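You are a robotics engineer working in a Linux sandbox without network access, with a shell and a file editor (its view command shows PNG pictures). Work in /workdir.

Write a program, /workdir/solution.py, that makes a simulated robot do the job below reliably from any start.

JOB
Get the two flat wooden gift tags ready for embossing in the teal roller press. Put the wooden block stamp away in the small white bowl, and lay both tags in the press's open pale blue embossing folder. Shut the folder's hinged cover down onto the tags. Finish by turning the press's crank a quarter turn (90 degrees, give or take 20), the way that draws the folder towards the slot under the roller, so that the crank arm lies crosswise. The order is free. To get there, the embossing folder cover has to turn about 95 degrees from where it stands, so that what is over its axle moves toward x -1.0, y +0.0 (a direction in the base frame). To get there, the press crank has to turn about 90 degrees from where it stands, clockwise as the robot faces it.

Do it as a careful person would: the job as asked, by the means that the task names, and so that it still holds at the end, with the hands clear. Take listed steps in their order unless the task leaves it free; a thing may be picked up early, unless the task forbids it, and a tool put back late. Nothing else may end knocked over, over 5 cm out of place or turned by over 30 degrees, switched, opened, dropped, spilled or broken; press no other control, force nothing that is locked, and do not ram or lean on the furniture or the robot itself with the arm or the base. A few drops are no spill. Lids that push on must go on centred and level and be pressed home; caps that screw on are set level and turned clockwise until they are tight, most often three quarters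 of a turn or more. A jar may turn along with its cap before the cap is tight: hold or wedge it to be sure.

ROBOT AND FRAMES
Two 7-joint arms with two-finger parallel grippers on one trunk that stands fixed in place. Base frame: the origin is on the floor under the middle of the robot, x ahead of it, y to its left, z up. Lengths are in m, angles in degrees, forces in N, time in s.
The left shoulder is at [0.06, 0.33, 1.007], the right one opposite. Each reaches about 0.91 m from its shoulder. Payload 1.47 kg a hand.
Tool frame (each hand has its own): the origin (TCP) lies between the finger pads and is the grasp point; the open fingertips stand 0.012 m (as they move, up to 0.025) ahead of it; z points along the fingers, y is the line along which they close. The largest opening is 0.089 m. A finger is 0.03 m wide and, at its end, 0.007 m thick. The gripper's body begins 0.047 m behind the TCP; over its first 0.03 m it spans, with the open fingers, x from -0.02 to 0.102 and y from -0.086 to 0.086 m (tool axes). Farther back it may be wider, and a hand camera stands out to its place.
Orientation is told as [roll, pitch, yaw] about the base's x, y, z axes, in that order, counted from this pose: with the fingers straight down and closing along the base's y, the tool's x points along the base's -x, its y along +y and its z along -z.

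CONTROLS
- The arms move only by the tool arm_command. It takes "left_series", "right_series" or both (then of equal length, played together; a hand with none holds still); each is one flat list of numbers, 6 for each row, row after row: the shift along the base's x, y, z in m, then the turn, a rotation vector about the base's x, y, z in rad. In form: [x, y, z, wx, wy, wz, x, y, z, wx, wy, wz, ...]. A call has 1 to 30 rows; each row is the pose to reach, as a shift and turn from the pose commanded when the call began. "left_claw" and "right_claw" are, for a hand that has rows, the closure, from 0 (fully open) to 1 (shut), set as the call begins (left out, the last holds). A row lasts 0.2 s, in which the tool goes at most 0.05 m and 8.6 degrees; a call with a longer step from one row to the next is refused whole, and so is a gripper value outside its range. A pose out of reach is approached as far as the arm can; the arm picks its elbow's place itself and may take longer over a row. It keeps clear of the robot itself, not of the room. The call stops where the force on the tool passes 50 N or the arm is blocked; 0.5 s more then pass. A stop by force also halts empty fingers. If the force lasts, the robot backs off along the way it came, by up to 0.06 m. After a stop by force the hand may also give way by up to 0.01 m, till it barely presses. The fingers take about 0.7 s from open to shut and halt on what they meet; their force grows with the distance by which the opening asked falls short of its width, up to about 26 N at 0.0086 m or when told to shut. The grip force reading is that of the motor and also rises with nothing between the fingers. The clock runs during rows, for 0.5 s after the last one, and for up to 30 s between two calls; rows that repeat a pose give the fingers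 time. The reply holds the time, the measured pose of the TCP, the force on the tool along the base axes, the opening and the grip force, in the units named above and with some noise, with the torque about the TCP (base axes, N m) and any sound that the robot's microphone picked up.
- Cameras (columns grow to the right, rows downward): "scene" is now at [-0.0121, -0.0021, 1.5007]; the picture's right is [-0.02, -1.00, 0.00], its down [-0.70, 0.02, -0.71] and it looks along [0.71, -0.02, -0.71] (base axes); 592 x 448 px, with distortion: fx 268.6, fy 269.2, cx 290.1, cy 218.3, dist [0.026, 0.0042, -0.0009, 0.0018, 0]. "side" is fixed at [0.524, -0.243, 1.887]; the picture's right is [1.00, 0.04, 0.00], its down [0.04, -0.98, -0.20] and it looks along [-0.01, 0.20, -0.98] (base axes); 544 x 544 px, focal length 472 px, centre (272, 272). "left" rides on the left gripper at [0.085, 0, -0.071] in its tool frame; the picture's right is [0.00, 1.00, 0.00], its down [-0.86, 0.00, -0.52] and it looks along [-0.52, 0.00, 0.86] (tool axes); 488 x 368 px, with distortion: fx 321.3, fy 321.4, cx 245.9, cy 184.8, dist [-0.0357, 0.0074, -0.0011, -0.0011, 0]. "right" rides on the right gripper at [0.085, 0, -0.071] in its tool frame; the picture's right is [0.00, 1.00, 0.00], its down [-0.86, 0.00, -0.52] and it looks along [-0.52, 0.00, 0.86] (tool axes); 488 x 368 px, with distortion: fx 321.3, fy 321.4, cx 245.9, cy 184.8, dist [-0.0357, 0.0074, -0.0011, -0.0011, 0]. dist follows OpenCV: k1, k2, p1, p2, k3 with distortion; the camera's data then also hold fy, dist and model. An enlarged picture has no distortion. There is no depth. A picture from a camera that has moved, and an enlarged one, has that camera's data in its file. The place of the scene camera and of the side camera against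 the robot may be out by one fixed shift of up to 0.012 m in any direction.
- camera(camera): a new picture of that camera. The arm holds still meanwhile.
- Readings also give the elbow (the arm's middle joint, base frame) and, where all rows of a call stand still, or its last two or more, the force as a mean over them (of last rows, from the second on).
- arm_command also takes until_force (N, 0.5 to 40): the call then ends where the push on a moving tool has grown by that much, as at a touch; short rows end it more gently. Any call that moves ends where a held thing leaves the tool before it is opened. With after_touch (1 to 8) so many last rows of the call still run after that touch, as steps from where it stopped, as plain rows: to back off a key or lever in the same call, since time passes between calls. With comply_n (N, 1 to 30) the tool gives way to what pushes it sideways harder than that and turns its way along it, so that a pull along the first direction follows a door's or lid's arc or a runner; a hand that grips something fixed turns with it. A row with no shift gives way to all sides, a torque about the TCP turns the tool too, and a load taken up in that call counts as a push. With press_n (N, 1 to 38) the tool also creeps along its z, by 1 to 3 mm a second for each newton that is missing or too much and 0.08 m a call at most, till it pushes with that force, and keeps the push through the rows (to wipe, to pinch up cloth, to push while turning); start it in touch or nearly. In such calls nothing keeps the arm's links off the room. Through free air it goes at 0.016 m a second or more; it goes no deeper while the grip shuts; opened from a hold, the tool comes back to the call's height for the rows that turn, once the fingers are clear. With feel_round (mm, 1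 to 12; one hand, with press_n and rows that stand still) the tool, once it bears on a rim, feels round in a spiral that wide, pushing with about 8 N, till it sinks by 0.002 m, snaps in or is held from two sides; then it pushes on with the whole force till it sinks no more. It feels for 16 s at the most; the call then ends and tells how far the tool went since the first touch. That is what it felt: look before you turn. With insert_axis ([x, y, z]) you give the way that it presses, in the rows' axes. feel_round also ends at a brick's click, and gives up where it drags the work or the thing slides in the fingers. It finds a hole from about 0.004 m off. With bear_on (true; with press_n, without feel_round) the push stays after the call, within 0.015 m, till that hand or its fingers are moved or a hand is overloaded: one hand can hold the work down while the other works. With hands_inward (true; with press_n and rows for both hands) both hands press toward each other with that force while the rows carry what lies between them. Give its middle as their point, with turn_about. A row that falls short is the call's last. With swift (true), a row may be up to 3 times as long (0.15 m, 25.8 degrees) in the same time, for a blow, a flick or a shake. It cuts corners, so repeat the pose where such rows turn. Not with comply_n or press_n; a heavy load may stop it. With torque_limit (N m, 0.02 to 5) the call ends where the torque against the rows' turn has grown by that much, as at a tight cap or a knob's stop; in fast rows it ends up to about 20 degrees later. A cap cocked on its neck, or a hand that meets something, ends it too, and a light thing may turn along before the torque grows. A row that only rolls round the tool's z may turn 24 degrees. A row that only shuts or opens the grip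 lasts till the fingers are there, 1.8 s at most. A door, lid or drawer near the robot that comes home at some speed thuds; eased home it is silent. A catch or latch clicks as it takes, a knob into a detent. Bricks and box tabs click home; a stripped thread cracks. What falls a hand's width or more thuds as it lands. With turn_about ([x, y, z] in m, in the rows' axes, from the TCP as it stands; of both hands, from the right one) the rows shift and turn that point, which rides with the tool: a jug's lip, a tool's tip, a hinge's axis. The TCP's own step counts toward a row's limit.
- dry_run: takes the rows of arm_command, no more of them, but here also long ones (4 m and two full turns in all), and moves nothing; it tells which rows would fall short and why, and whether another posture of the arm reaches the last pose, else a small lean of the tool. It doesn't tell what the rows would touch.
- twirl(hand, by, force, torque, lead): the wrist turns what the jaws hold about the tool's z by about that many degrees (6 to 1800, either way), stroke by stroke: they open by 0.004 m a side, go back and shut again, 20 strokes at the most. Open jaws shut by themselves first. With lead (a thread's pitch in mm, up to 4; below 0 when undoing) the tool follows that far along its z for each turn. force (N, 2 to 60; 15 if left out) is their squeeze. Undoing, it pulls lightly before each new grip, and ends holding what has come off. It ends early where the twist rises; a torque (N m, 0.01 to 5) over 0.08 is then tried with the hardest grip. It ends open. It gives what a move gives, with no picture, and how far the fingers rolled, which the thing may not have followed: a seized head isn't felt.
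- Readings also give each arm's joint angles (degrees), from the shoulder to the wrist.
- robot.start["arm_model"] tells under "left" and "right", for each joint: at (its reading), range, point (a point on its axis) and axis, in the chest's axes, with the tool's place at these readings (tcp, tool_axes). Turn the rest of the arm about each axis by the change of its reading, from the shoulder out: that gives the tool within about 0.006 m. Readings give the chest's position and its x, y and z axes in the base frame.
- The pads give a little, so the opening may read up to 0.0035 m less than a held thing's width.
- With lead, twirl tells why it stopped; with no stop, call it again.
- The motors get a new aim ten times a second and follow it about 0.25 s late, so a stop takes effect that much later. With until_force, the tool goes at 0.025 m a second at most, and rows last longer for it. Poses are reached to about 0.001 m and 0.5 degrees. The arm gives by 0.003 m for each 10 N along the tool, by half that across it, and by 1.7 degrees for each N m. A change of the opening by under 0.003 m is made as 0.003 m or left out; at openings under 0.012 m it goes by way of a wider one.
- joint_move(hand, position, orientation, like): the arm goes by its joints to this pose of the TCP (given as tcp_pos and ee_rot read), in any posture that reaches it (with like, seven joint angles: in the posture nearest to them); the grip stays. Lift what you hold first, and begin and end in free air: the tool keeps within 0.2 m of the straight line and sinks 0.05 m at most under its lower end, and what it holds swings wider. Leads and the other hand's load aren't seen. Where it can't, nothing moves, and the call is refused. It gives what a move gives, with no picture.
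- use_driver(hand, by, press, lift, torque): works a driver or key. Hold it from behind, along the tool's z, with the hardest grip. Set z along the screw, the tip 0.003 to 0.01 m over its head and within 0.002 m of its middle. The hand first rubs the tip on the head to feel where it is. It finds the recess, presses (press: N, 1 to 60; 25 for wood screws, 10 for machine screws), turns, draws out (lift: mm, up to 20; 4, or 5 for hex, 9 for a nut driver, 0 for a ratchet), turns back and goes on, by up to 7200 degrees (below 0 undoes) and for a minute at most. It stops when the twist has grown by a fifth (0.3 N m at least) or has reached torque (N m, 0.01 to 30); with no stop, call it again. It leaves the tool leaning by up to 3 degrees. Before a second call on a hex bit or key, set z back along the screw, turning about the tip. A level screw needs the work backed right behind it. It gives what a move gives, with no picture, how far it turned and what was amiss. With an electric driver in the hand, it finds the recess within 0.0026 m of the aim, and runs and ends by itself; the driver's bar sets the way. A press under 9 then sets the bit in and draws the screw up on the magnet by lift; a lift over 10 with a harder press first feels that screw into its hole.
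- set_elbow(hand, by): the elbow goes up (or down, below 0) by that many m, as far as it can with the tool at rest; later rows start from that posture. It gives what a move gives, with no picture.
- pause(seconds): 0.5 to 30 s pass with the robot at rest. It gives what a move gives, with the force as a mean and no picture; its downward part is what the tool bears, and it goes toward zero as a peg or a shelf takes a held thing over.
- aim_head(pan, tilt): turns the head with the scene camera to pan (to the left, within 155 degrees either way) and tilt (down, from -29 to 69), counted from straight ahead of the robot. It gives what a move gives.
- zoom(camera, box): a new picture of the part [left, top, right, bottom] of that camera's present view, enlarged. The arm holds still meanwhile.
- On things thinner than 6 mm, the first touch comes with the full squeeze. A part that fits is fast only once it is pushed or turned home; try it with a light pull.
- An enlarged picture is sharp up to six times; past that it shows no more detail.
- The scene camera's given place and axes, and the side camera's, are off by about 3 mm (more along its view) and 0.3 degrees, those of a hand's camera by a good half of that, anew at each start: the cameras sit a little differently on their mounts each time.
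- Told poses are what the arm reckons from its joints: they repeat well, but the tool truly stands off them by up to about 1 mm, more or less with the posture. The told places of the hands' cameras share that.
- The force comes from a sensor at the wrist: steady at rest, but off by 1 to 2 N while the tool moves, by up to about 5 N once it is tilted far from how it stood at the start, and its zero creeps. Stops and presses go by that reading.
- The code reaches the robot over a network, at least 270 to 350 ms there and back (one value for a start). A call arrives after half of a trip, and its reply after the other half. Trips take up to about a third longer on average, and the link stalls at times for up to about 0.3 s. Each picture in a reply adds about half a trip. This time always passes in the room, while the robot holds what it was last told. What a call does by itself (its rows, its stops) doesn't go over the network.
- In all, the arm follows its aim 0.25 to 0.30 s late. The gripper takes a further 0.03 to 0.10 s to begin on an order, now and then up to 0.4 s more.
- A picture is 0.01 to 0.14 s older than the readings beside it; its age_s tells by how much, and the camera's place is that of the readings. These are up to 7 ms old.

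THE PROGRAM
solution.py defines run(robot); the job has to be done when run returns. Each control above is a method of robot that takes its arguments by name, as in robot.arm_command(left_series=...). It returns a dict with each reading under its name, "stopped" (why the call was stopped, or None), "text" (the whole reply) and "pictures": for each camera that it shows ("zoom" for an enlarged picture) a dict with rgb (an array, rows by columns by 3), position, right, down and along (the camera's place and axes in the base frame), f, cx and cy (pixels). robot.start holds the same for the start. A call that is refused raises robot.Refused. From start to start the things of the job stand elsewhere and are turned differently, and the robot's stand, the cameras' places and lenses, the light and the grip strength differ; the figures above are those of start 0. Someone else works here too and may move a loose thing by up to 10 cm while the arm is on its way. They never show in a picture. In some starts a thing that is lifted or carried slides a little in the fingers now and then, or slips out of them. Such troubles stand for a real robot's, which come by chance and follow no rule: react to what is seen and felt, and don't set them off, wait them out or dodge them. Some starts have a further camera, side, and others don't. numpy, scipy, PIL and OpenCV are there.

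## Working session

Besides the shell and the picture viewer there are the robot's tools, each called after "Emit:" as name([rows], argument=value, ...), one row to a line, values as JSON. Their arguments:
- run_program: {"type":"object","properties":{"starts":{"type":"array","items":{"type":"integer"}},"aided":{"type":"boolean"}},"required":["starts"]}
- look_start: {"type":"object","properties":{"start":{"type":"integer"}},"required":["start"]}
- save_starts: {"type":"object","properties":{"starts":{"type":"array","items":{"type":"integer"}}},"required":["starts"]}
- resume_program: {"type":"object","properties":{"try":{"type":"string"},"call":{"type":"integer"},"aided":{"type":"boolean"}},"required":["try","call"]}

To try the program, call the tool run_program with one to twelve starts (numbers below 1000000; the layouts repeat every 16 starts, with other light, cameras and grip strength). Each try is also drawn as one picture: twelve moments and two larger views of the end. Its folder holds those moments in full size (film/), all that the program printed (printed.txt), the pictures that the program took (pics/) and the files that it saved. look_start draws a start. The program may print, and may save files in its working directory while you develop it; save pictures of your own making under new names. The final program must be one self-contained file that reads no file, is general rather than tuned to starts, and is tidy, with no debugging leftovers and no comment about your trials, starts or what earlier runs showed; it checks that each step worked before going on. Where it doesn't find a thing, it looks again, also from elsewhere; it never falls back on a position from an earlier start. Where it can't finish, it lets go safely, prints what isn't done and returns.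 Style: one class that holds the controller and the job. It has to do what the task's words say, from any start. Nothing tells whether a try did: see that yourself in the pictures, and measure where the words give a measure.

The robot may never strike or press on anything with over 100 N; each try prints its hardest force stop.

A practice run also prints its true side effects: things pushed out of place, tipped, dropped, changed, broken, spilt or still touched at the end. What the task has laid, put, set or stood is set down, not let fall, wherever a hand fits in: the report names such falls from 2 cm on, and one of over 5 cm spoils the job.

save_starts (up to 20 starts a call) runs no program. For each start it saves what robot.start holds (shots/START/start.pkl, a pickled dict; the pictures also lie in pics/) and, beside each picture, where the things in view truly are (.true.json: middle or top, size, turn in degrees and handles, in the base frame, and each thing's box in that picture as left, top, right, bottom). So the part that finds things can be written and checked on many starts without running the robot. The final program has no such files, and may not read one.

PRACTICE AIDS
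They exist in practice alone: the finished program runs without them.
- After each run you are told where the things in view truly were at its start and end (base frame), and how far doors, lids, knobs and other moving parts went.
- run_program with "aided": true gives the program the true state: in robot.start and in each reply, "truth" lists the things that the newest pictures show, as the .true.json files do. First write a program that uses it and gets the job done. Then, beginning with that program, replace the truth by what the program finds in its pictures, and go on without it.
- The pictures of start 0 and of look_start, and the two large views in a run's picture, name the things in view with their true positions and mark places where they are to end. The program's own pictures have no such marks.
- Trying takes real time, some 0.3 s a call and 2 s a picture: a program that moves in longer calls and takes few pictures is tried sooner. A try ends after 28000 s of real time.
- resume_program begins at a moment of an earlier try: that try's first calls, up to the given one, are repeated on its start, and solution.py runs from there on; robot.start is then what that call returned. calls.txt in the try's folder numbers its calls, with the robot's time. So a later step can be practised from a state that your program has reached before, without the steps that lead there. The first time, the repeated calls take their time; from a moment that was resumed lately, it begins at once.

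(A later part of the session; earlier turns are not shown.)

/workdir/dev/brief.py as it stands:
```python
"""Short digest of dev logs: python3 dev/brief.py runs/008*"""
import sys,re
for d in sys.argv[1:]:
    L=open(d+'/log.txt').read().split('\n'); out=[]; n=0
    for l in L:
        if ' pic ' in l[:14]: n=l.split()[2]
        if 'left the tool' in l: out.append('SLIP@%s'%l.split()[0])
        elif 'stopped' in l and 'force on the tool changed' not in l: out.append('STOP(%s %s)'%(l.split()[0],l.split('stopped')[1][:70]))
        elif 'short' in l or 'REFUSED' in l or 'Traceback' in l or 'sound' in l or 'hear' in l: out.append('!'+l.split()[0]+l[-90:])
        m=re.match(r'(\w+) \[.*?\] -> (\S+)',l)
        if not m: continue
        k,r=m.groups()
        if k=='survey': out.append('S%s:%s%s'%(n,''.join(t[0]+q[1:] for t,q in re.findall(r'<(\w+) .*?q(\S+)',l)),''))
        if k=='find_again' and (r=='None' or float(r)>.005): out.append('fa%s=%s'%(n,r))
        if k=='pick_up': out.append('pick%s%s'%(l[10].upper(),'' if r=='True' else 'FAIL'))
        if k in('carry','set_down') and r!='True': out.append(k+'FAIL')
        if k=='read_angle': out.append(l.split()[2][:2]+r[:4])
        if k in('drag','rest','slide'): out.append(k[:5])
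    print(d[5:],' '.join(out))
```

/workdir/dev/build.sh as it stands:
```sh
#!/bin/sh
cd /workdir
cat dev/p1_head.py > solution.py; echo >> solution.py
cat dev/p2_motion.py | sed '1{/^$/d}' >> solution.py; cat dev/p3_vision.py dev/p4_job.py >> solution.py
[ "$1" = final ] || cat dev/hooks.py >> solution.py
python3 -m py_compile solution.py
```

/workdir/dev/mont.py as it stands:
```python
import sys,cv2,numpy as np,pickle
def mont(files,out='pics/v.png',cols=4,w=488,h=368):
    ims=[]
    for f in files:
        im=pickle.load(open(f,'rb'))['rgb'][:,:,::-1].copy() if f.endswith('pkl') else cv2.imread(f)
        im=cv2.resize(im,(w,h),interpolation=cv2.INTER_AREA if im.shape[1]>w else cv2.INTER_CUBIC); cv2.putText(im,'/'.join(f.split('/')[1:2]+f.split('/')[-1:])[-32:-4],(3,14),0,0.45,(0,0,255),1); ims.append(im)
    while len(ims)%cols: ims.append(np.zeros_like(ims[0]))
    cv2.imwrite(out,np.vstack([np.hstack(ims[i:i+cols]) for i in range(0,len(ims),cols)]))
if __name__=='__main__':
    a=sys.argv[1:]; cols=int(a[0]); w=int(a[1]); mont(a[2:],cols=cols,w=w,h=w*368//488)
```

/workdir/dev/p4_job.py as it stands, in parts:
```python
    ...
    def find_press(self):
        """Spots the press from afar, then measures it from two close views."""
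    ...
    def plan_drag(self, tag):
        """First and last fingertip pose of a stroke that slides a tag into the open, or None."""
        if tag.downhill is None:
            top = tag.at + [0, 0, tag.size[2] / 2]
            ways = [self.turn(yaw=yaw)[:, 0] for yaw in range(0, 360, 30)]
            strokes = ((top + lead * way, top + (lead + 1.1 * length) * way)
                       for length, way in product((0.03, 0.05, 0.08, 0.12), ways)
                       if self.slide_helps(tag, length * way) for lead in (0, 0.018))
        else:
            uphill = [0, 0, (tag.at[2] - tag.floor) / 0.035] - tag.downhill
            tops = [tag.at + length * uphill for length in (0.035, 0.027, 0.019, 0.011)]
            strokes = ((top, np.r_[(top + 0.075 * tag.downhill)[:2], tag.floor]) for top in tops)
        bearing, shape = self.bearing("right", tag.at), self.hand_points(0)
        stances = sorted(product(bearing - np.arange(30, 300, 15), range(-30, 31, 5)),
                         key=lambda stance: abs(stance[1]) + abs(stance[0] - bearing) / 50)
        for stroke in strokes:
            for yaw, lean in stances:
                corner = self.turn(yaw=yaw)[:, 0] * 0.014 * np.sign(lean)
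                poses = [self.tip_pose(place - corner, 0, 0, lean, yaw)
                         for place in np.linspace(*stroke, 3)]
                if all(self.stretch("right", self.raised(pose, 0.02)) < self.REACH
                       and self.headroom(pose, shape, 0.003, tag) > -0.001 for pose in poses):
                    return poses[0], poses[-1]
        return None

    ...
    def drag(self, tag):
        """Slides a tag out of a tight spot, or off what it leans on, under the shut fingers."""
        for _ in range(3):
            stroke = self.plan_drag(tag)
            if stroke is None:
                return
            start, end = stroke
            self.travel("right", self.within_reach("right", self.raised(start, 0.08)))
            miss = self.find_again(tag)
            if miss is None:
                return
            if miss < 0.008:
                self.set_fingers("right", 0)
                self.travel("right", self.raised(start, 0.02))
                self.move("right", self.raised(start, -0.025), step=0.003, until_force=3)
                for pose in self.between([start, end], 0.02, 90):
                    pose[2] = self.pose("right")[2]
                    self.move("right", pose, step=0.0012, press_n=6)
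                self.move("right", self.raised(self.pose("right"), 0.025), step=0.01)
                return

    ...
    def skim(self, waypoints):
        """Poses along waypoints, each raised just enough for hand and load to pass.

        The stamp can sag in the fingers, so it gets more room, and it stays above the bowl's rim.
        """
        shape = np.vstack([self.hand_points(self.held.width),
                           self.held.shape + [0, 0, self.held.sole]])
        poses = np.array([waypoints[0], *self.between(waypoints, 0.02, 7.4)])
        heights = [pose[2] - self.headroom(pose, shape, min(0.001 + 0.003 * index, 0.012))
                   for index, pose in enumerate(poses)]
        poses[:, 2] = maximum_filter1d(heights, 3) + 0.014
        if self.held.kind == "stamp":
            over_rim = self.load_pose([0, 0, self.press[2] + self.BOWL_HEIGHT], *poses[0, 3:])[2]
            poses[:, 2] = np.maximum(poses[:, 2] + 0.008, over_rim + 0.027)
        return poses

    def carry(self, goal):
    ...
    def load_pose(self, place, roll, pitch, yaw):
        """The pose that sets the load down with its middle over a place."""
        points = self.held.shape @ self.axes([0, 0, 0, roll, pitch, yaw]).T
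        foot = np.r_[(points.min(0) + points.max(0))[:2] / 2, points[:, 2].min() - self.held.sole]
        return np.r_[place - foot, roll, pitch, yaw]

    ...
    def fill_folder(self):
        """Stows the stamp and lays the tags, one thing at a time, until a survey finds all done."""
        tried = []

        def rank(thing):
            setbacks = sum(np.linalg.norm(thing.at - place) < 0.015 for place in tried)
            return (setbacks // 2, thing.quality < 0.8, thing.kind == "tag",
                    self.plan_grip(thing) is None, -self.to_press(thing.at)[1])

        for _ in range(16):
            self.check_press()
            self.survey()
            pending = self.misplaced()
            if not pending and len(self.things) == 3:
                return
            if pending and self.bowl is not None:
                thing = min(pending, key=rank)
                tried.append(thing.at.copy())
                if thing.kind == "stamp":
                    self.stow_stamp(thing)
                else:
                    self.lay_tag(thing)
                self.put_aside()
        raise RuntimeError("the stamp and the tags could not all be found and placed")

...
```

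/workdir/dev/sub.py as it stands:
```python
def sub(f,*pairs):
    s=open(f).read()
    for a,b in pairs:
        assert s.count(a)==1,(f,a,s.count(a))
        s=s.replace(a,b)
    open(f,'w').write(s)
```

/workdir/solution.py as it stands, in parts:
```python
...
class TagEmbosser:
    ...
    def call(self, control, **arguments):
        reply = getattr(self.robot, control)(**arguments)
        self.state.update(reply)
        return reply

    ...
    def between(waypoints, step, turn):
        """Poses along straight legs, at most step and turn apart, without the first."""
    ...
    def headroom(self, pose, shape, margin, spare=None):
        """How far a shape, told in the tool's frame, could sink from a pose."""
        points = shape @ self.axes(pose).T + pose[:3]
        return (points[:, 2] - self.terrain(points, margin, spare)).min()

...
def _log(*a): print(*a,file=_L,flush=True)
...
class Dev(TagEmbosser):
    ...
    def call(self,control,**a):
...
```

Emit:
run_program(starts=[109,110,111,112,113,114,115,116])

```text
start 109: the program ran to its end; ended at 232 s after 114 calls; force stops 0; side effects: none; picture: runs/021_start109/film.png
truly, at the start (base frame, m): wood block stamp middle [0.648, 0.035, 0.819], turned -90.0 degrees; bead dish middle [0.562, -0.467, 0.776], turned -28.0 degrees; plywood gift tag middle [0.692, -0.117, 0.761], turned 148.0 degrees; embossing folder top [0.658, 0.035, 0.806], turned -90.0 degrees; plywood gift tag middle [0.585, -0.142, 0.761], turned 18.0 degrees; embossing folder cover middle [0.73, 0.035, 0.876], turned to 95.0 degrees (shut 0.0, open 99.0); press crank middle [0.534, 0.15, 0.863], turned to 0.0 degrees (shut 0.0, open 360.0)
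truly, at the end (base frame, m): wood block stamp middle [0.563, -0.469, 0.777], turned -90.0 degrees; bead dish middle [0.562, -0.467, 0.776], turned -28.0 degrees; plywood gift tag middle [0.649, 0.07, 0.807], turned 179.0 degrees; embossing folder top [0.658, 0.049, 0.806], turned -90.0 degrees; plywood gift tag middle [0.649, 0.0, 0.807], turned -180.0 degrees; embossing folder cover middle [0.657, 0.049, 0.812], turned to 3.2 degrees (shut 0.0, open 99.0); press crank middle [0.534, 0.118, 0.83], turned to 90.5 degrees (shut 0.0, open 360.0); press roller middle [0.66, 0.15, 0.831], turned to 41.4 degrees (shut 0.0, open 360.0); embossing press middle [0.66, 0.15, 0.819], turned -90.0 degrees; press bed middle [0.66, 0.049, 0.8], slid to 0.0144 (shut 0.0, open 0.23); punch plunger middle [0.809, 0.37, 0.8], slid to -0.0 (shut 0.0, open 0.016); punch lever middle [0.841, 0.37, 0.808], turned to -9.0 degrees (shut -9.0, open 2.0); circle punch middle [0.841, 0.37, 0.784], turned -90.0 degrees
truly, parts that move: embossing folder cover turns from 0 (shut) to 99 (open) degrees: 95 at the start, 3.2 to 95.1 on the way, 3.2 at the end; press crank turns from 0 (shut) to 360 (open) degrees: 0 at the start, 0 to 90.5 on the way, 90.5 at the end; press roller turns from 0 (shut) to 360 (open) degrees: 0 at the start, 0 to 41.4 on the way, 41.4 at the end; press bed slides from 0 (shut) to 230 (open) mm: 0 at the start, 0 to 14.4 on the way, 14.4 at the end; punch plunger slides from 0 (shut) to 16 (open) mm: -0 at the start, -0 to -0 on the way, -0 at the end; punch lever turns from -9 (shut) to 2 (open) degrees: -9 at the start, -9 to -9 on the way, -9 at the end
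Done: stamp in the bowl, tags under the cover, crank crosswise.
clock 231.8 pics 33 calls 114

start 110: the program ran to its end; ended at 618 s after 267 calls; force stops 0; side effects: plywood gift tag was let fall 4 cm into its place; picture: runs/021_start110/film.png
truly, at the start (base frame, m): wood block stamp middle [0.598, 0.085, 0.819], turned -90.0 degrees; bead dish middle [0.534, -0.266, 0.776], turned 127.0 degrees; plywood gift tag middle [0.613, -0.073, 0.761], turned -55.0 degrees; embossing folder top [0.608, 0.085, 0.806], turned -90.0 degrees; plywood gift tag middle [0.498, -0.132, 0.761], turned 71.0 degrees; embossing folder cover middle [0.68, 0.085, 0.876], turned to 95.0 degrees (shut 0.0, open 99.0); press crank middle [0.484, 0.2, 0.863], turned to 0.0 degrees (shut 0.0, open 360.0); press roller middle [0.61, 0.2, 0.831], turned to 0.0 degrees (shut 0.0, open 360.0); press bed middle [0.61, 0.085, 0.8], slid to 0.0 (shut 0.0, open 0.23)
truly, at the end (base frame, m): wood block stamp middle [0.535, -0.266, 0.777], turned -90.0 degrees; bead dish middle [0.534, -0.266, 0.776], turned 127.0 degrees; plywood gift tag middle [0.581, -0.028, 0.778], turned 0.0 degrees; embossing folder top [0.608, 0.085, 0.806], turned -90.0 degrees; plywood gift tag middle [0.603, 0.103, 0.807], turned -180.0 degrees; embossing folder cover middle [0.682, 0.085, 0.875], turned to 96.8 degrees (shut 0.0, open 99.0); press crank middle [0.484, 0.2, 0.863], turned to 0.0 degrees (shut 0.0, open 360.0); press bed middle [0.61, 0.085, 0.8], slid to 0.0 (shut 0.0, open 0.23); cream card middle [0.79, -0.045, 0.76], its own corners [[0.718, -0.1, 0.76], [0.866, -0.095, 0.76], [0.862, 0.01, 0.76], [0.714, 0.005, 0.76]], 100% lying open; press roller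 middle [0.61, 0.2, 0.831], turned to 0.0 degrees (shut 0.0, open 360.0); embossing press middle [0.61, 0.2, 0.819], turned -90.0 degrees; crinkled foil piece middle [0.833, -0.336, 0.762], its own corners [[0.773, -0.281, 0.76], [0.8, -0.393, 0.764], [0.894, -0.389, 0.764], [0.866, -0.265, 0.761]], 100% lying open; white backing paper middle [0.845, -0.342, 0.763], its own corners [[0.784, -0.28, 0.761], [0.83, -0.372, 0.778], [0.905, -0.407, 0.767], [0.872, -0.26, 0.761]], 95% lying open; eraser middle [0.935, -0.03, 0.766], turned -75.0 degrees; grid paper sheet middle [0.85, -0.348, 0.76], its own corners [[0.71, -0.132, 0.76], [0.71, -0.564, 0.76], [0.99, -0.564, 0.76], [0.99, -0.132, 0.76]], 100% lying open; silicone mat middle [0.817, -0.384, 0.761], its own corners [[0.724, -0.334, 0.761], [0.767, -0.477, 0.761], [0.91, -0.433, 0.761], [0.866, -0.29, 0.761]], 100% lying open
truly, parts that move: embossing folder cover turns from 0 (shut) to 99 (open) degrees: 95 at the start, 95 to 96.8 on the way, 96.8 at the end; press crank turns from 0 (shut) to 360 (open) degrees: 0 at the start, 0 to 0 on the way, 0 at the end; press roller turns from 0 (shut) to 360 (open) degrees: 0 at the start, 0 to 0 on the way, 0 at the end; press bed slides from 0 (shut) to 230 (open) mm: 0 at the start, 0 to 0 on the way, 0 at the end; punch plunger slides from 0 (shut) to 16 (open) mm: -0 at the start, -0 to -0 on the way, -0 at the end; punch lever turns from -9 (shut) to 2 (open) degrees: -9 at the start, -9 to -9 on the way, -9 at the end
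Stopped, as the stamp and the tags could not all be found and placed. Not done: put the stamp in the bowl and the tags in the folder; shut the cover; turn the crank
clock 617.5 pics 71 calls 267

start 111: the program ran to its end; ended at 225 s after 114 calls; force stops 0; side effects: none; picture: runs/021_start111/film.png
truly, at the start (base frame, m): wood block stamp middle [0.598, 0.035, 0.819], turned -90.0 degrees; bead dish middle [0.517, -0.46, 0.776], turned 59.0 degrees; plywood gift tag middle [0.614, -0.131, 0.761], turned -74.0 degrees; embossing folder top [0.608, 0.035, 0.806], turned -90.0 degrees; plywood gift tag middle [0.577, -0.249, 0.761], turned -167.0 degrees; embossing folder cover middle [0.68, 0.035, 0.876], turned to 95.0 degrees (shut 0.0, open 99.0); press crank middle [0.484, 0.15, 0.863], turned to 0.0 degrees (shut 0.0, open 360.0); press roller middle [0.61, 0.15, 0.831], turned to 0.0 degrees (shut 0.0, open 360.0)
truly, at the end (base frame, m): wood block stamp middle [0.517, -0.463, 0.777], turned -90.0 degrees; bead dish middle [0.517, -0.46, 0.776], turned 59.0 degrees; plywood gift tag middle [0.601, 0.072, 0.808], turned 0.0 degrees; embossing folder top [0.608, 0.049, 0.806], turned -90.0 degrees; plywood gift tag middle [0.601, 0.001, 0.808], turned 0.0 degrees; embossing folder cover middle [0.607, 0.049, 0.813], turned to 3.5 degrees (shut 0.0, open 99.0); press crank middle [0.484, 0.118, 0.83], turned to 91.1 degrees (shut 0.0, open 360.0); press roller middle [0.61, 0.15, 0.831], turned to 41.7 degrees (shut 0.0, open 360.0); embossing press middle [0.61, 0.15, 0.819], turned -90.0 degrees; press bed middle [0.61, 0.049, 0.8], slid to 0.0146 (shut 0.0, open 0.23); punch lever middle [0.791, 0.37, 0.808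], turned to -9.0 degrees (shut -9.0, open 2.0); silicone mat middle [0.817, -0.434, 0.761], its own corners [[0.724, -0.384, 0.761], [0.767, -0.527, 0.761], [0.91, -0.483, 0.761], [0.866, -0.34, 0.761]], 100% lying open; crinkled foil piece middle [0.833, -0.386, 0.762], its own corners [[0.773, -0.331, 0.76], [0.8, -0.443, 0.764], [0.894, -0.439, 0.764], [0.866, -0.315, 0.761]], 100% lying open; white backing paper middle [0.845, -0.392, 0.763], its own corners [[0.784, -0.33, 0.761], [0.83, -0.422, 0.778], [0.905, -0.457, 0.767], [0.872, -0.31, 0.761]], 95% lying open; printed backing paper middle [0.815, -0.498, 0.764], its own corners [[0.768, -0.489, 0.77], [0.769, -0.558, 0.761], [0.863, -0.556, 0.76], [0.862, -0.488, 0.77]], 77% lying open; grid paper sheet middle [0.85, -0.398, 0.76], its own corners [[0.71, -0.182, 0.76], [0.71, -0.614, 0.76], [0.99, -0.614, 0.76], [0.99, -0.182, 0.76]], 100% lying open
truly, parts that move: embossing folder cover turns from 0 (shut) to 99 (open) degrees: 95 at the start, 3.5 to 95.1 on the way, 3.5 at the end; press crank turns from 0 (shut) to 360 (open) degrees: 0 at the start, 0 to 91.1 on the way, 91.1 at the end; press roller turns from 0 (shut) to 360 (open) degrees: 0 at the start, 0 to 41.7 on the way, 41.7 at the end; press bed slides from 0 (shut) to 230 (open) mm: 0 at the start, 0 to 14.6 on the way, 14.6 at the end; punch lever turns from -9 (shut) to 2 (open) degrees: -9 at the start, -9 to -9 on the way, -9 at the end; punch plunger slides from 0 (shut) to 16 (open) mm: -0 at the start, -0 to -0 on the way, -0 at the end
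Done: stamp in the bowl, tags under the cover, crank crosswise.
clock 224.1 pics 33 calls 114

start 112: the program ran to its end; ended at 384 s after 199 calls; force stops 0; side effects: none; picture: runs/021_start112/film.png
truly, at the start (base frame, m): wood block stamp middle [0.598, 0.035, 0.819], turned -90.0 degrees; bead dish middle [0.635, -0.44, 0.776], turned 100.0 degrees; plywood gift tag middle [0.474, -0.276, 0.761], turned 121.0 degrees; embossing folder top [0.608, 0.035, 0.806], turned -90.0 degrees; plywood gift tag middle [0.597, -0.171, 0.761], turned 161.0 degrees; embossing folder cover middle [0.68, 0.035, 0.876], turned to 95.0 degrees (shut 0.0, open 99.0); press crank middle [0.484, 0.15, 0.863], turned to 0.0 degrees (shut 0.0, open 360.0); press roller middle [0.61, 0.15, 0.831], turned to 0.0 degrees (shut 0.0, open 360.0); embossing press middle [0.61, 0.15, 0.819], turned -90.0 degrees; press bed middle [0.61, 0.035, 0.8], slid to 0.0 (shut 0.0, open 0.23)
truly, at the end (base frame, m): wood block stamp middle [0.635, -0.439, 0.777], turned -90.0 degrees; bead dish middle [0.635, -0.44, 0.776], turned 100.0 degrees; plywood gift tag middle [0.602, 0.071, 0.807], turned -180.0 degrees; embossing folder top [0.608, 0.049, 0.806], turned -90.0 degrees; plywood gift tag middle [0.602, 0.0, 0.808], turned 0.0 degrees; embossing folder cover middle [0.607, 0.049, 0.813], turned to 3.6 degrees (shut 0.0, open 99.0); press crank middle [0.484, 0.118, 0.831], turned to 88.7 degrees (shut 0.0, open 360.0); press roller middle [0.61, 0.15, 0.831], turned to 40.6 degrees (shut 0.0, open 360.0); embossing press middle [0.61, 0.15, 0.819], turned -90.0 degrees; press bed middle [0.61, 0.049, 0.8], slid to 0.0142 (shut 0.0, open 0.23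); punch lever middle [0.791, 0.37, 0.808], turned to -9.0 degrees (shut -9.0, open 2.0); silicone mat middle [0.817, -0.434, 0.761], its own corners [[0.724, -0.384, 0.761], [0.767, -0.527, 0.761], [0.91, -0.483, 0.761], [0.866, -0.34, 0.761]], 100% lying open; crinkled foil piece middle [0.833, -0.386, 0.762], its own corners [[0.773, -0.331, 0.76], [0.8, -0.443, 0.764], [0.894, -0.439, 0.764], [0.866, -0.315, 0.761]], 100% lying open; white backing paper middle [0.845, -0.392, 0.763], its own corners [[0.784, -0.33, 0.761], [0.83, -0.422, 0.778], [0.905, -0.457, 0.767], [0.872, -0.31, 0.761]], 95% lying open; printed backing paper middle [0.815, -0.498, 0.764], its own corners [[0.768, -0.489, 0.77], [0.769, -0.558, 0.761], [0.863, -0.556, 0.76], [0.862, -0.488, 0.77]], 77% lying open; circle punch middle [0.791, 0.37, 0.784], turned -90.0 degrees
truly, parts that move: embossing folder cover turns from 0 (shut) to 99 (open) degrees: 95 at the start, 3.6 to 95.2 on the way, 3.6 at the end; press crank turns from 0 (shut) to 360 (open) degrees: 0 at the start, 0 to 88.7 on the way, 88.7 at the end; press roller turns from 0 (shut) to 360 (open) degrees: 0 at the start, 0 to 40.6 on the way, 40.6 at the end; press bed slides from 0 (shut) to 230 (open) mm: 0 at the start, 0 to 14.2 on the way, 14.2 at the end; punch plunger slides from 0 (shut) to 16 (open) mm: -0 at the start, -0 to -0 on the way, -0 at the end; punch lever turns from -9 (shut) to 2 (open) degrees: -9 at the start, -9 to -9 on the way, -9 at the end
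Done: stamp in the bowl, tags under the cover, crank crosswise.
clock 383.6 pics 59 calls 199

start 113: the program ran to its end; ended at 262 s after 136 calls; force stops 0; side effects: none; picture: runs/021_start113/film.png
truly, at the start (base frame, m): wood block stamp middle [0.698, -0.015, 0.819], turned -90.0 degrees; bead dish middle [0.636, -0.498, 0.776], turned -31.0 degrees; plywood gift tag middle [0.73, -0.19, 0.761], turned 0.0 degrees; embossing folder top [0.708, -0.015, 0.806], turned -90.0 degrees; plywood gift tag middle [0.604, -0.349, 0.761], turned 83.0 degrees; embossing folder cover middle [0.78, -0.015, 0.876], turned to 95.0 degrees (shut 0.0, open 99.0); press crank middle [0.584, 0.1, 0.863], turned to 0.0 degrees (shut 0.0, open 360.0)
truly, at the end (base frame, m): wood block stamp middle [0.637, -0.497, 0.777], turned -90.0 degrees; bead dish middle [0.636, -0.498, 0.776], turned -31.0 degrees; plywood gift tag middle [0.702, 0.019, 0.807], turned 180.0 degrees; embossing folder top [0.708, -0.001, 0.806], turned -90.0 degrees; plywood gift tag middle [0.701, -0.052, 0.807], turned 180.0 degrees; embossing folder cover middle [0.707, -0.001, 0.813], turned to 3.5 degrees (shut 0.0, open 99.0); press crank middle [0.584, 0.068, 0.83], turned to 91.7 degrees (shut 0.0, open 360.0); press roller middle [0.71, 0.1, 0.831], turned to 41.9 degrees (shut 0.0, open 360.0); embossing press middle [0.71, 0.1, 0.819], turned -90.0 degrees; press bed middle [0.71, -0.001, 0.8], slid to 0.0146 (shut 0.0, open 0.23); punch plunger middle [0.859, 0.32, 0.8], slid to -0.0 (shut 0.0, open 0.016); punch lever middle [0.891, 0.32, 0.808], turned to -9.0 degrees (shut -9.0, open 2.0); circle punch middle [0.891, 0.32, 0.784], turned -90.0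 degrees
truly, parts that move: embossing folder cover turns from 0 (shut) to 99 (open) degrees: 95 at the start, 3.5 to 95.1 on the way, 3.5 at the end; press crank turns from 0 (shut) to 360 (open) degrees: 0 at the start, 0 to 91.7 on the way, 91.7 at the end; press roller turns from 0 (shut) to 360 (open) degrees: 0 at the start, 0 to 41.9 on the way, 41.9 at the end; press bed slides from 0 (shut) to 230 (open) mm: 0 at the start, 0 to 14.6 on the way, 14.6 at the end; punch plunger slides from 0 (shut) to 16 (open) mm: -0 at the start, -0 to -0 on the way, -0 at the end; punch lever turns from -9 (shut) to 2 (open) degrees: -9 at the start, -9 to -9 on the way, -9 at the end
Done: stamp in the bowl, tags under the cover, crank crosswise.
clock 261.3 pics 40 calls 136

start 114: the program ran to its end; ended at 201 s after 104 calls; force stops 0; side effects: none; picture: runs/021_start114/film.png
truly, at the start (base frame, m): wood block stamp middle [0.698, -0.015, 0.819], turned -90.0 degrees; bead dish middle [0.678, -0.361, 0.776], turned -6.0 degrees; plywood gift tag middle [0.754, -0.22, 0.761], turned 98.0 degrees; embossing folder top [0.708, -0.015, 0.806], turned -90.0 degrees; plywood gift tag middle [0.677, -0.177, 0.761], turned -110.0 degrees; embossing folder cover middle [0.78, -0.015, 0.876], turned to 95.0 degrees (shut 0.0, open 99.0); press crank middle [0.584, 0.1, 0.863], turned to 0.0 degrees (shut 0.0, open 360.0)
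truly, at the end (base frame, m): wood block stamp middle [0.679, -0.363, 0.777], turned -91.0 degrees; bead dish middle [0.678, -0.361, 0.776], turned -6.0 degrees; plywood gift tag middle [0.705, -0.049, 0.807], turned -180.0 degrees; embossing folder top [0.708, -0.001, 0.806], turned -90.0 degrees; plywood gift tag middle [0.705, 0.023, 0.808], turned 0.0 degrees; embossing folder cover middle [0.707, -0.001, 0.813], turned to 4.0 degrees (shut 0.0, open 99.0); press crank middle [0.584, 0.068, 0.832], turned to 88.3 degrees (shut 0.0, open 360.0); press roller middle [0.71, 0.1, 0.831], turned to 40.4 degrees (shut 0.0, open 360.0); embossing press middle [0.71, 0.1, 0.819], turned -90.0 degrees; press bed middle [0.71, -0.001, 0.8], slid to 0.0141 (shut 0.0, open 0.23); punch lever middle [0.891, 0.32, 0.808], turned to -9.0 degrees (shut -9.0, open 2.0); circle punch middle [0.891, 0.32, 0.784], turned -90.0 degrees
truly, parts that move: embossing folder cover turns from 0 (shut) to 99 (open) degrees: 95 at the start, 4 to 95.1 on the way, 4 at the end; press crank turns from 0 (shut) to 360 (open) degrees: 0 at the start, 0 to 88.3 on the way, 88.3 at the end; press roller turns from 0 (shut) to 360 (open) degrees: 0 at the start, 0 to 40.4 on the way, 40.4 at the end; press bed slides from 0 (shut) to 230 (open) mm: 0 at the start, 0 to 14.1 on the way, 14.1 at the end; punch plunger slides from 0 (shut) to 16 (open) mm: -0 at the start, -0 to -0 on the way, -0 at the end; punch lever turns from -9 (shut) to 2 (open) degrees: -9 at the start, -9 to -9 on the way, -9 at the end
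Done: stamp in the bowl, tags under the cover, crank crosswise.
clock 200.8 pics 29 calls 104

start 115: the program ran to its end; ended at 389 s after 198 calls; force stops 0; side effects: none; picture: runs/021_start115/film.png
truly, at the start (base frame, m): wood block stamp middle [0.648, 0.085, 0.819], turned -90.0 degrees; bead dish middle [0.552, -0.365, 0.776], turned -154.0 degrees; plywood gift tag middle [0.68, -0.09, 0.761], turned 0.0 degrees; embossing folder top [0.658, 0.085, 0.806], turned -90.0 degrees; plywood gift tag middle [0.587, -0.071, 0.761], turned -65.0 degrees; embossing folder cover middle [0.73, 0.085, 0.876], turned to 95.0 degrees (shut 0.0, open 99.0); press crank middle [0.534, 0.2, 0.863], turned to 0.0 degrees (shut 0.0, open 360.0); press roller middle [0.66, 0.2, 0.831], turned to 0.0 degrees (shut 0.0, open 360.0)
truly, at the end (base frame, m): wood block stamp middle [0.554, -0.365, 0.777], turned -90.0 degrees; bead dish middle [0.552, -0.365, 0.776], turned -154.0 degrees; plywood gift tag middle [0.652, 0.151, 0.807], turned -178.0 degrees; embossing folder top [0.658, 0.099, 0.806], turned -90.0 degrees; plywood gift tag middle [0.653, 0.054, 0.808], turned 0.0 degrees; embossing folder cover middle [0.657, 0.099, 0.813], turned to 3.7 degrees (shut 0.0, open 99.0); press crank middle [0.534, 0.168, 0.831], turned to 88.9 degrees (shut 0.0, open 360.0); press roller middle [0.66, 0.2, 0.831], turned to 40.7 degrees (shut 0.0, open 360.0); embossing press middle [0.66, 0.2, 0.819], turned -90.0 degrees; press bed middle [0.66, 0.099, 0.8], slid to 0.0142 (shut 0.0, open 0.23); punch plunger middle [0.809, 0.42, 0.8], slid to -0.0 (shut 0.0, open 0.016); punch lever middle [0.841, 0.42, 0.808], turned to -9.0 degrees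 (shut -9.0, open 2.0); circle punch middle [0.841, 0.42, 0.784], turned -90.0 degrees
truly, parts that move: embossing folder cover turns from 0 (shut) to 99 (open) degrees: 95 at the start, 3.7 to 95.3 on the way, 3.7 at the end; press crank turns from 0 (shut) to 360 (open) degrees: 0 at the start, 0 to 88.9 on the way, 88.9 at the end; press roller turns from 0 (shut) to 360 (open) degrees: 0 at the start, 0 to 40.7 on the way, 40.7 at the end; press bed slides from 0 (shut) to 230 (open) mm: 0 at the start, 0 to 14.2 on the way, 14.2 at the end; punch plunger slides from 0 (shut) to 16 (open) mm: -0 at the start, -0 to -0 on the way, -0 at the end; punch lever turns from -9 (shut) to 2 (open) degrees: -9 at the start, -9 to -9 on the way, -9 at the end
Done: stamp in the bowl, tags under the cover, crank crosswise.
clock 388.3 pics 54 calls 198

start 116: the program ran to its end; ended at 228 s after 107 calls; force stops 0; side effects: none; picture: runs/021_start116/film.png
truly, at the start (base frame, m): wood block stamp middle [0.648, -0.015, 0.819], turned -90.0 degrees; bead dish middle [0.591, -0.384, 0.776], turned 151.0 degrees; plywood gift tag middle [0.701, -0.188, 0.761], turned -98.0 degrees; embossing folder top [0.658, -0.015, 0.806], turned -90.0 degrees; plywood gift tag middle [0.538, -0.181, 0.761], turned -163.0 degrees; embossing folder cover middle [0.73, -0.015, 0.876], turned to 95.0 degrees (shut 0.0, open 99.0); press crank middle [0.534, 0.1, 0.863], turned to 0.0 degrees (shut 0.0, open 360.0)
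truly, at the end (base frame, m): wood block stamp middle [0.594, -0.383, 0.777], turned -90.0 degrees; bead dish middle [0.591, -0.384, 0.776], turned 151.0 degrees; plywood gift tag middle [0.652, -0.052, 0.807], turned 180.0 degrees; embossing folder top [0.658, 0.0, 0.806], turned -90.0 degrees; plywood gift tag middle [0.651, 0.019, 0.808], turned 0.0 degrees; embossing folder cover middle [0.657, 0.0, 0.813], turned to 3.5 degrees (shut 0.0, open 99.0); press crank middle [0.534, 0.068, 0.83], turned to 92.0 degrees (shut 0.0, open 360.0); press roller middle [0.66, 0.1, 0.831], turned to 42.1 degrees (shut 0.0, open 360.0); embossing press middle [0.66, 0.1, 0.819], turned -90.0 degrees; press bed middle [0.66, 0.0, 0.8], slid to 0.0147 (shut 0.0, open 0.23); punch plunger middle [0.809, 0.32, 0.8], slid to -0.0 (shut 0.0, open 0.016); punch lever middle [0.841, 0.32, 0.808], turned to -9.0 degrees (shut -9.0, open 2.0); circle punch middle [0.841, 0.32, 0.784], turned -90.0 degrees
truly, parts that move: embossing folder cover turns from 0 (shut) to 99 (open) degrees: 95 at the start, 3.5 to 95.1 on the way, 3.5 at the end; press crank turns from 0 (shut) to 360 (open) degrees: 0 at the start, 0 to 92 on the way, 92 at the end; press roller turns from 0 (shut) to 360 (open) degrees: 0 at the start, 0 to 42.1 on the way, 42.1 at the end; press bed slides from 0 (shut) to 230 (open) mm: 0 at the start, 0 to 14.7 on the way, 14.7 at the end; punch plunger slides from 0 (shut) to 16 (open) mm: -0 at the start, -0 to -0 on the way, -0 at the end; punch lever turns from -9 (shut) to 2 (open) degrees: -9 at the start, -9 to -9 on the way, -9 at the end
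Done: stamp in the bowl, tags under the cover, crank crosswise.
clock 227.1 pics 29 calls 107
```

```bash
cd /workdir; python3 dev/brief.py runs/021_start11[025] | cut -c1-900; grep -n '^pick_up\|^carry\|^set_down\|^plan_drag\|^drag\|left the\|^check_load' runs/021_start110/log.txt | cut -c1-200 | sed 's/ cpu.*//' | sed -n '5,36p'
```

```text
021_start110 rest S5:s.00t.00t.00 pickS S11:t.00t.00s.00 pickT SLIP@#42 carryFAIL S16:t.00t.00s.00 pickT SLIP@#61 carryFAIL S21:t.00t.00s.00 pickT S27:t.00t.00s.00 drag pickTFAIL S30:t.00s.00t.99 drag pickTFAIL S34:t.00t.00s.00 drag pickTFAIL S38:t.00t.00s.00 drag pickTFAIL S42:t.00t.00s.00 drag pickTFAIL S46:t.00t.00s.00 drag pickTFAIL S50:t.00t.00s.00 drag pickTFAIL S54:t.00t.00s.00 drag pickTFAIL S58:t.00t.00s.00 drag pickTFAIL S62:t.00t.00s.00 drag pickTFAIL S66:t.00t.99s.00 drag pickTFAIL S70:t.00t.99s.00 drag pickTFAIL
021_start112 rest S6:s.00t.99t.00 pickS S13:t.00s.00t.00 pickT SLIP@#47 carryFAIL carryFAIL S19:t.00s.00t.00 fa21=0.0302 pickT SLIP@#73 carryFAIL S27:s.00t.00t.00 pickT S34:t.00t.00s.00 fa35=0.0127 fa36=0.0110 drag pickTFAIL S41:t.00t.00s.00 drag pickTFAIL S46:t.00t.00s.00 pickT S53:t.00t.00s.00 co95.0 rest co5.00 rest cr0.00 cr85.0
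021_start115 rest S5:t.00s.99t.00 pickS S12:t.00t.00s.00 pickT SLIP@#45 carryFAIL S17:t.00t.00s.89 pickT SLIP@#64 carryFAIL S22:t.00t.00s.88 pickT SLIP@#84 carryFAIL carryFAIL S27:t.00t.00s.90 pickT SLIP@#105 carryFAIL S32:t.00t.00s.90 drag pickTFAIL !#123 far as the arm can: row 6 (row 6: the arm is stretched; short by 0.003 m and 3.0 degrees) rest S36:t.00t.00s.91 drag pickTFAIL S41:t.00t.00s.00 pickT S48:t.00t.00s.00 co95.0 rest co4.00 rest cr-1.0 cr85.0
63:pick_up [<tag [ 0.6121 -0.0722  0.7616] y305 q1.00 h0.003>] -> True held=<held c[0.0003 0.     0.0206] w0.0559>
67:    #42 79.6 r n18 [0.6059, 0.0193, 0.8426] [0.0, -0.2, -0.1] F [0.7, -0.6, 0.5] op 0.0 J [38, 42, -7, 77, 5, 60, -150] STOP stopped in row 14 (right hand): the held thing left the tool; the comman
68:carry [[0.6021, 0.1034, 0.8284, 0.0, 0.0, -0.057]] -> False
94:pick_up [<tag [ 0.4982 -0.1313  0.7615] y71 q1.00 h0.003>] -> True held=<held c[-0.0002  0.      0.0207] w0.0559>
98:    #61 114.0 r n22 [0.5072, -0.0983, 0.8274] [0.1, 0.0, -32.7] F [0.2, -0.4, 0.3] op 0.0 J [31, 17, -3, 119, 1, 43, -121] STOP stopped in row 11 (right hand): the held thing left the tool; the com
99:carry [[0.6016, 0.1034, 0.8284, 0.0, 0.0, -0.057]] -> False
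125:pick_up [<tag [ 0.5085 -0.1016  0.7615] y130 q1.00 h0.003>] -> True held=<held c[0.0113 0.     0.0207] w0.0559>
130:carry [[0.6131, 0.1034, 0.8283, 0.0, 0.0, -0.057]] -> True
132:check_load [view] -> None held=<held c[0.0114 0.     0.0227] w0.0559>
138:set_down [[0.6132, 0.1034, 0.8305, 0.0, 0.0, -0.057], 0.0080] -> True
151:plan_drag [<tag [ 0.5876 -0.0244  0.781 ] y361 q1.00 h0.003 LEAN[-0. -1.  0.]>] -> None
152:drag [<tag [ 0.5876 -0.0244  0.781 ] y361 q1.00 h0.003 LEAN[-0. -1.  0.]>] -> None
153:pick_up [<tag [ 0.5876 -0.0244  0.781 ] y361 q1.00 h0.003 LEAN[-0. -1.  0.]>] -> False held=None
165:plan_drag [<tag [ 0.5883 -0.0253  0.7805] y360 q0.99 h0.003 LEAN[-0. -1.  0.]>] -> [[0.5885, -0.0262, 0.8132, 0.0, -5.0, -90.0458], [0.5871, -0.1012, 0.7863, 0.0, -5.0, -90.0458]]
177:drag [<tag [ 0.5913 -0.0235  0.7807] y359 q0.99 h0.003 LEAN[ 0. -1.  0.]>] -> None
178:pick_up [<tag [ 0.5913 -0.0235  0.7807] y359 q0.99 h0.003 LEAN[ 0. -1.  0.]>] -> False held=None
191:plan_drag [<tag [ 0.5874 -0.025   0.7807] y361 q1.00 h0.003 LEAN[-0. -1.  0.]>] -> [[0.5876, -0.0258, 0.8133, 0.0, -5.0, -89.9792], [0.5868, -0.1008, 0.7863, 0.0, -5.0, -89.9792]]
203:drag [<tag [ 0.5905 -0.0239  0.7803] y359 q1.00 h0.003 LEAN[ 0. -1.  0.]>] -> None
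204:pick_up [<tag [ 0.5905 -0.0239  0.7803] y359 q1.00 h0.003 LEAN[ 0. -1.  0.]>] -> False held=None
217:plan_drag [<tag [ 0.5875 -0.0249  0.7804] y360 q1.00 h0.003 LEAN[-0. -1.  0.]>] -> [[0.5876, -0.0257, 0.813, 0.0, -5.0, -89.9698], [0.5869, -0.1007, 0.7863, 0.0, -5.0, -89.9698]]
229:drag [<tag [ 0.5909 -0.0242  0.7801] y360 q1.00 h0.003 LEAN[ 0. -1.  0.]>] -> None
230:pick_up [<tag [ 0.5909 -0.0242  0.7801] y360 q1.00 h0.003 LEAN[ 0. -1.  0.]>] -> False held=None
243:plan_drag [<tag [ 0.5877 -0.0249  0.7805] y360 q1.00 h0.003 LEAN[-0. -1.  0.]>] -> [[0.5878, -0.0257, 0.8131, 0.0, -5.0, -89.9834], [0.587, -0.1007, 0.7863, 0.0, -5.0, -89.9834]]
255:drag [<tag [ 0.5909 -0.024   0.7802] y360 q1.00 h0.003 LEAN[ 0. -1.  0.]>] -> None
256:pick_up [<tag [ 0.5909 -0.024   0.7802] y360 q1.00 h0.003 LEAN[ 0. -1.  0.]>] -> False held=None
269:plan_drag [<tag [ 0.588  -0.0254  0.7803] y360 q1.00 h0.003 LEAN[-0. -1.  0.]>] -> [[0.5881, -0.0262, 0.8129, 0.0, -5.0, -90.0381], [0.5874, -0.1012, 0.7863, 0.0, -5.0, -90.0381]]
281:drag [<tag [ 0.5912 -0.0245  0.7802] y359 q1.00 h0.003 LEAN[ 0. -1.  0.]>] -> None
282:pick_up [<tag [ 0.5912 -0.0245  0.7802] y359 q1.00 h0.003 LEAN[ 0. -1.  0.]>] -> False held=None
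295:plan_drag [<tag [ 0.588  -0.0256  0.7801] y360 q1.00 h0.003 LEAN[-0. -1.  0.]>] -> [[0.5881, -0.0264, 0.8126, 0.0, -5.0, -90.0533], [0.5873, -0.1014, 0.7863, 0.0, -5.0, -90.0533]]
307:drag [<tag [ 0.591  -0.0247  0.7799] y359 q1.00 h0.003 LEAN[ 0. -1.  0.]>] -> None
308:pick_up [<tag [ 0.591  -0.0247  0.7799] y359 q1.00 h0.003 LEAN[ 0. -1.  0.]>] -> False held=None
321:plan_drag [<tag [ 0.5883 -0.026   0.7797] y360 q1.00 h0.003 LEAN[-0. -1.  0.]>] -> [[0.5883, -0.0268, 0.8121, 0.0, -5.0, -90.0964], [0.5877, -0.1018, 0.7863, 0.0, -5.0, -90.0964]]
```

```bash
cd /workdir && sed -n '126,140p;165,177p' runs/021_start110/log.txt | cut -c1-150 | sed 's/ J \[[^]]*\]//'; python3 dev/mont.py 4 440 runs/021_start110/v{24,25,26,31}.pkl
```

```text
free_slot [] -> [-0.008, -0.093, 0.046] cpu0.0
plan_laying [[-0.008, -0.093, 0.046]] -> [0.6131, 0.1034, 0.8283, 0.0, 0.0, -0.057] cpu0.0
    #79 143.7 r n3 [0.5166, -0.11, 0.7986] [0.0, 0.1, -49.7] F [0.2, -0.3, -0.1] op 0.0559 
    #80 149.2 r n19 [0.6132, 0.1025, 0.8896] [0.0, -0.3, -0.4] F [0.2, -0.3, 0.3] op 0.0559 
carry [[0.6131, 0.1034, 0.8283, 0.0, 0.0, -0.057]] -> True cpu0.2
  #81 pic 24 right
check_load [view] -> None held=<held c[0.0114 0.     0.0227] w0.0559> cpu0.0
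plan_laying [[-0.008, -0.093, 0.046]] -> [0.6132, 0.1034, 0.8305, 0.0, 0.0, -0.057] cpu0.0
    #82 150.8 r n1 [0.6131, 0.1037, 0.8891] [-0.1, 0.3, 0.1] F [0.8, -0.4, 0.3] op 0.0559 
    #83 156.3 r n22 [0.613, 0.1032, 0.8282] [-0.1, -0.1, 0.1] F [0.4, -0.2, 1.0] op 0.0559 STOP
    #84 158.7 r n3 [0.6126, 0.1042, 0.8268] [-0.1, -0.1, 0.1] F [0.8, -0.2, 0.8] op 0.0641 
    #85 160.4 r n4 [0.6129, 0.1044, 0.857] [0.0, -0.2, 0.1] F [0.3, -0.3, 0.1] op 0.0641 
set_down [[0.6132, 0.1034, 0.8305, 0.0, 0.0, -0.057], 0.0080] -> True cpu0.0
put_aside [] -> None cpu0.0
  #86 pic 25 left
plan_drag [<tag [ 0.5883 -0.0253  0.7805] y360 q0.99 h0.003 LEAN[-0. -1.  0.]>] -> [[0.5885, -0.0262, 0.8132, 0.0, -5.0, -90.0458], [0.5871, -0.1012, 
    #97 182.9 r n14 [0.5876, -0.0258, 0.8931] [-0.1, -5.2, -90.1] F [0.5, -0.3, 0.1] op 0.0888 
  #98 pic 31 right
find_again [<tag [ 0.5913 -0.0235  0.7807] y359 q0.99 h0.003 LEAN[ 0. -1.  0.]>] -> 0.0018 cpu0.1
    #99 185.6 r n3 [0.5876, -0.0261, 0.8933] [-0.1, -5.2, -90.1] F [0.4, -0.4, 0.2] op 0.0 
    #100 187.2 r n4 [0.589, -0.0262, 0.8327] [-0.1, -5.2, -90.1] F [0.4, -0.7, 0.4] op 0.0 
    #101 189.6 r n15 [0.589, -0.0263, 0.8164] [-0.1, -5.1, -89.8] F [0.5, -1.1, 0.3] op 0.0 STOP
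    #102 193.6 r n16 [0.5884, -0.0463, 0.7993] [0.1, -4.9, -89.9] F [0.7, -0.4, 0.9] op 0.0 
    #103 197.5 r n15 [0.5875, -0.0627, 0.7856] [0.2, -4.5, -90.3] F [0.0, 1.9, 4.4] op 0.0 
    #104 201.7 r n17 [0.5877, -0.0825, 0.7854] [0.0, -5.2, -90.0] F [-0.6, 1.9, 7.0] op 0.0 
    #105 205.8 r n16 [0.5871, -0.1015, 0.7856] [0.1, -4.8, -89.9] F [0.5, 2.6, 5.6] op 0.0 
    #106 207.2 r n3 [0.5869, -0.1037, 0.8076] [-0.1, -5.2, -90.0] F [0.3, -0.5, 0.2] op 0.0 
drag [<tag [ 0.5913 -0.0235  0.7807] y359 q0.99 h0.003 LEAN[ 0. -1.  0.]>] -> None cpu0.3
```

View /workdir/pics/v.png

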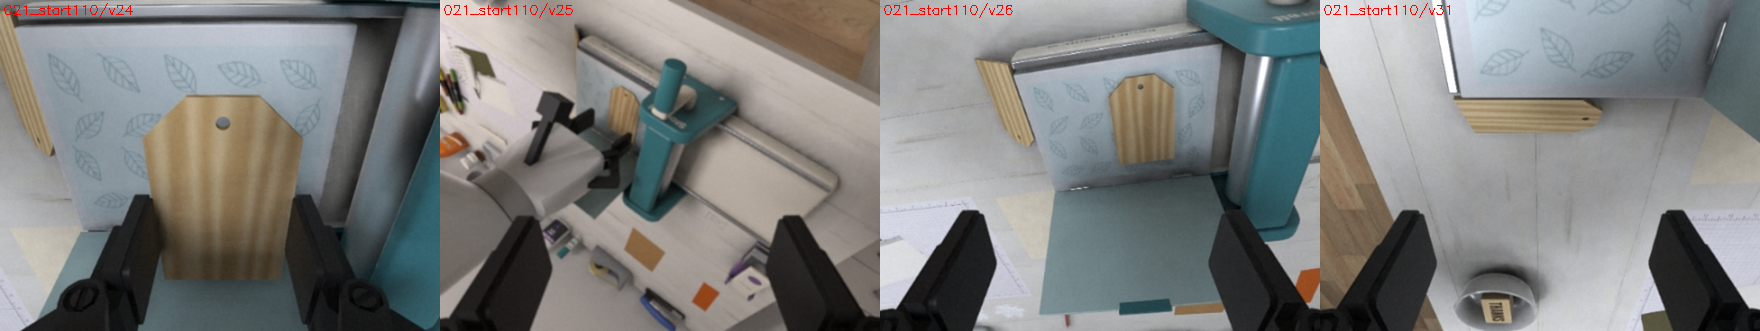

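```bash
cd /workdir; for s in 112 115; do grep -A12 '^plan_drag.*LEAN' runs/021_start$s/log.txt | cut -c1-175 | sed 's/ J \[[^]]*\]//; s/ op .*//' | grep -v ' pic \|^pick_up\|^put_as\|^check_p\|^see_b' | head -24; echo; done; grep -h '^carry' -B1 runs/021*/log.txt runs/017*/log.txt | grep -B1 'True' | awk '/^ /{gsub(/[],]/,"",$7); z=$7} /^carry/{gsub(/,/,"",$4); printf "%.0f ", (z-$4)*1000}'
```

```text
plan_drag [<tag [ 0.5891 -0.0602  0.7869] y181 q1.00 h0.003 LEAN[-0. -1.  0.]>] -> [[0.589, -0.037, 0.8401, 0.0, -5.0, -92.9846], [0.5878, -0.112, 0.7862, 0.0, -5.0, -92.9846]
    #108 194.5 r n12 [0.5891, -0.0358, 0.9196] [0.0, -5.3, -92.9] F [-0.2, 0.5, 0.0]
find_again [<tag [ 0.6143 -0.0615  0.7848] y358 q1.00 h0.003 LEAN[-0. -1.  0.]>] -> 0.0127 cpu0.1
plan_drag [<tag [ 0.6143 -0.0615  0.7848] y358 q1.00 h0.003 LEAN[-0. -1.  0.]>] -> [[0.6165, -0.0381, 0.8358, 0.0, -5.0, -79.1603], [0.6165, -0.1131, 0.7862, 0.0, -5.0, -79.16
    #110 196.7 r n4 [0.6165, -0.039, 0.9157] [0.0, -5.1, -79.3] F [-0.1, 0.0, 0.7]
find_again [<tag [ 0.5924 -0.0605  0.786 ] y545 q1.00 h0.003 LEAN[-0. -1.  0.]>] -> 0.0110 cpu0.1
plan_drag [<tag [ 0.5924 -0.0605  0.786 ] y545 q1.00 h0.003 LEAN[-0. -1.  0.]>] -> [[0.5951, -0.0371, 0.8383, 0.0, -5.0, -78.1606], [0.5946, -0.1121, 0.7862, 0.0, -5.0, -78.16
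    #112 198.7 r n3 [0.5952, -0.0371, 0.9186] [0.1, -5.1, -78.4] F [0.3, 0.6, 1.0]
find_again [<tag [ 0.5949 -0.0594  0.7886] y558 q1.00 h0.003 LEAN[-0. -1.  0.]>] -> 0.0019 cpu0.1
    #114 201.8 r n3 [0.5953, -0.0371, 0.9183] [0.1, -5.1, -78.0] F [0.1, 0.3, 0.7]
    #115 203.4 r n4 [0.5952, -0.0374, 0.858] [-0.2, -4.8, -78.0] F [-0.2, 0.5, 0.8]
    #116 206.3 r n15 [0.5955, -0.0363, 0.8355] [-0.1, -4.8, -78.5] F [-0.1, 0.1, 0.9]
    #117 209.9 r n14 [0.5953, -0.0514, 0.8387] [0.5, -4.8, -78.3] F [-1.4, 1.5, 7.8]
    #118 213.5 r n14 [0.5955, -0.0679, 0.8391] [-0.1, -5.3, -77.8] F [-0.4, 0.2, 6.6]
    #119 216.7 r n12 [0.5947, -0.0839, 0.8354] [-0.2, -5.0, -78.6] F [0.3, -0.7, 3.6]
    #120 219.9 r n12 [0.5939, -0.0981, 0.8049] [-0.3, -4.8, -77.9] F [-0.1, 0.1, 0.6]
    #121 223.1 r n12 [0.5954, -0.1123, 0.7884] [0.3, -4.8, -77.9] F [-1.0, 2.8, 6.6]
    #122 224.6 r n3 [0.5948, -0.1138, 0.81] [0.1, -5.1, -77.9] F [-0.2, -0.3, 0.4]


27 27 44 17 26 61 27 27 19 17 26 19 17 27 15 17 27 15 17 27 14 27 18 16 27 17 18 26 14 17 28 20 17 27 19 17 26 19 16 27 19 16 27 42 16 27 19 17 
```

```bash
cd /workdir && python3 - <<'E'
import sys,re; sys.path.insert(0,'dev')
from sub import sub
sub('dev/p4_job.py',
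('''                for pose in self.between([start, end], 0.02, 90):
''','''                if tag.downhill is not None:
                    self.call("arm_command", right_series=[0.0] * 90, press_n=12)
                for pose in self.between([start, end], 0.02, 90):
'''),
("tops = [tag.at + length * uphill for length in (0.035, 0.027, 0.019, 0.011)]",
 "tops = [tag.at + length * uphill for length in np.arange(0.035, 0, -0.002)]"),
('''        heights = [pose[2] - self.headroom(pose, shape, min(0.001 + 0.003 * index, 0.012))
                   for index, pose in enumerate(poses)]
        poses[:, 2] = maximum_filter1d(heights, 3) + 0.014
        if self.held.kind == "stamp":
            over_rim = self.load_pose([0, 0, self.press[2] + self.BOWL_HEIGHT], *poses[0, 3:])[2]
            poses[:, 2] = np.maximum(poses[:, 2] + 0.008, over_rim + 0.027)
        return poses
''','''        heights = [pose[2] - self.headroom(pose, shape, min(0.001 + 0.003 * index, 0.007))
                   for index, pose in enumerate(poses)]
        poses[:, 2] = maximum_filter1d(heights, 3) + 0.012
        if self.held.kind == "stamp":
            over_rim = self.load_pose([0, 0, self.press[2] + self.BOWL_HEIGHT], *poses[0, 3:])[2]
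            poses[:, 2] = np.maximum(poses[:, 2] + 0.006, over_rim + 0.018)
        return poses
'''))
E
dev/build.sh; sed -n '95,97p' runs/021_start110/calls.txt; cat >> solution.py <<'E'
def run(robot):
    d=Dev(robot)
    try:
        d.find_press(); d.fill_folder()
    except Exception: _log(_tb.format_exc()); print(_tb.format_exc()[-200:])
E
sed -i 's/for _ in range(16):/for _ in range(4):/' solution.py
```

```text
95 177.4 s arm_command
96 177.8 s camera
97 182.9 s arm_command
```

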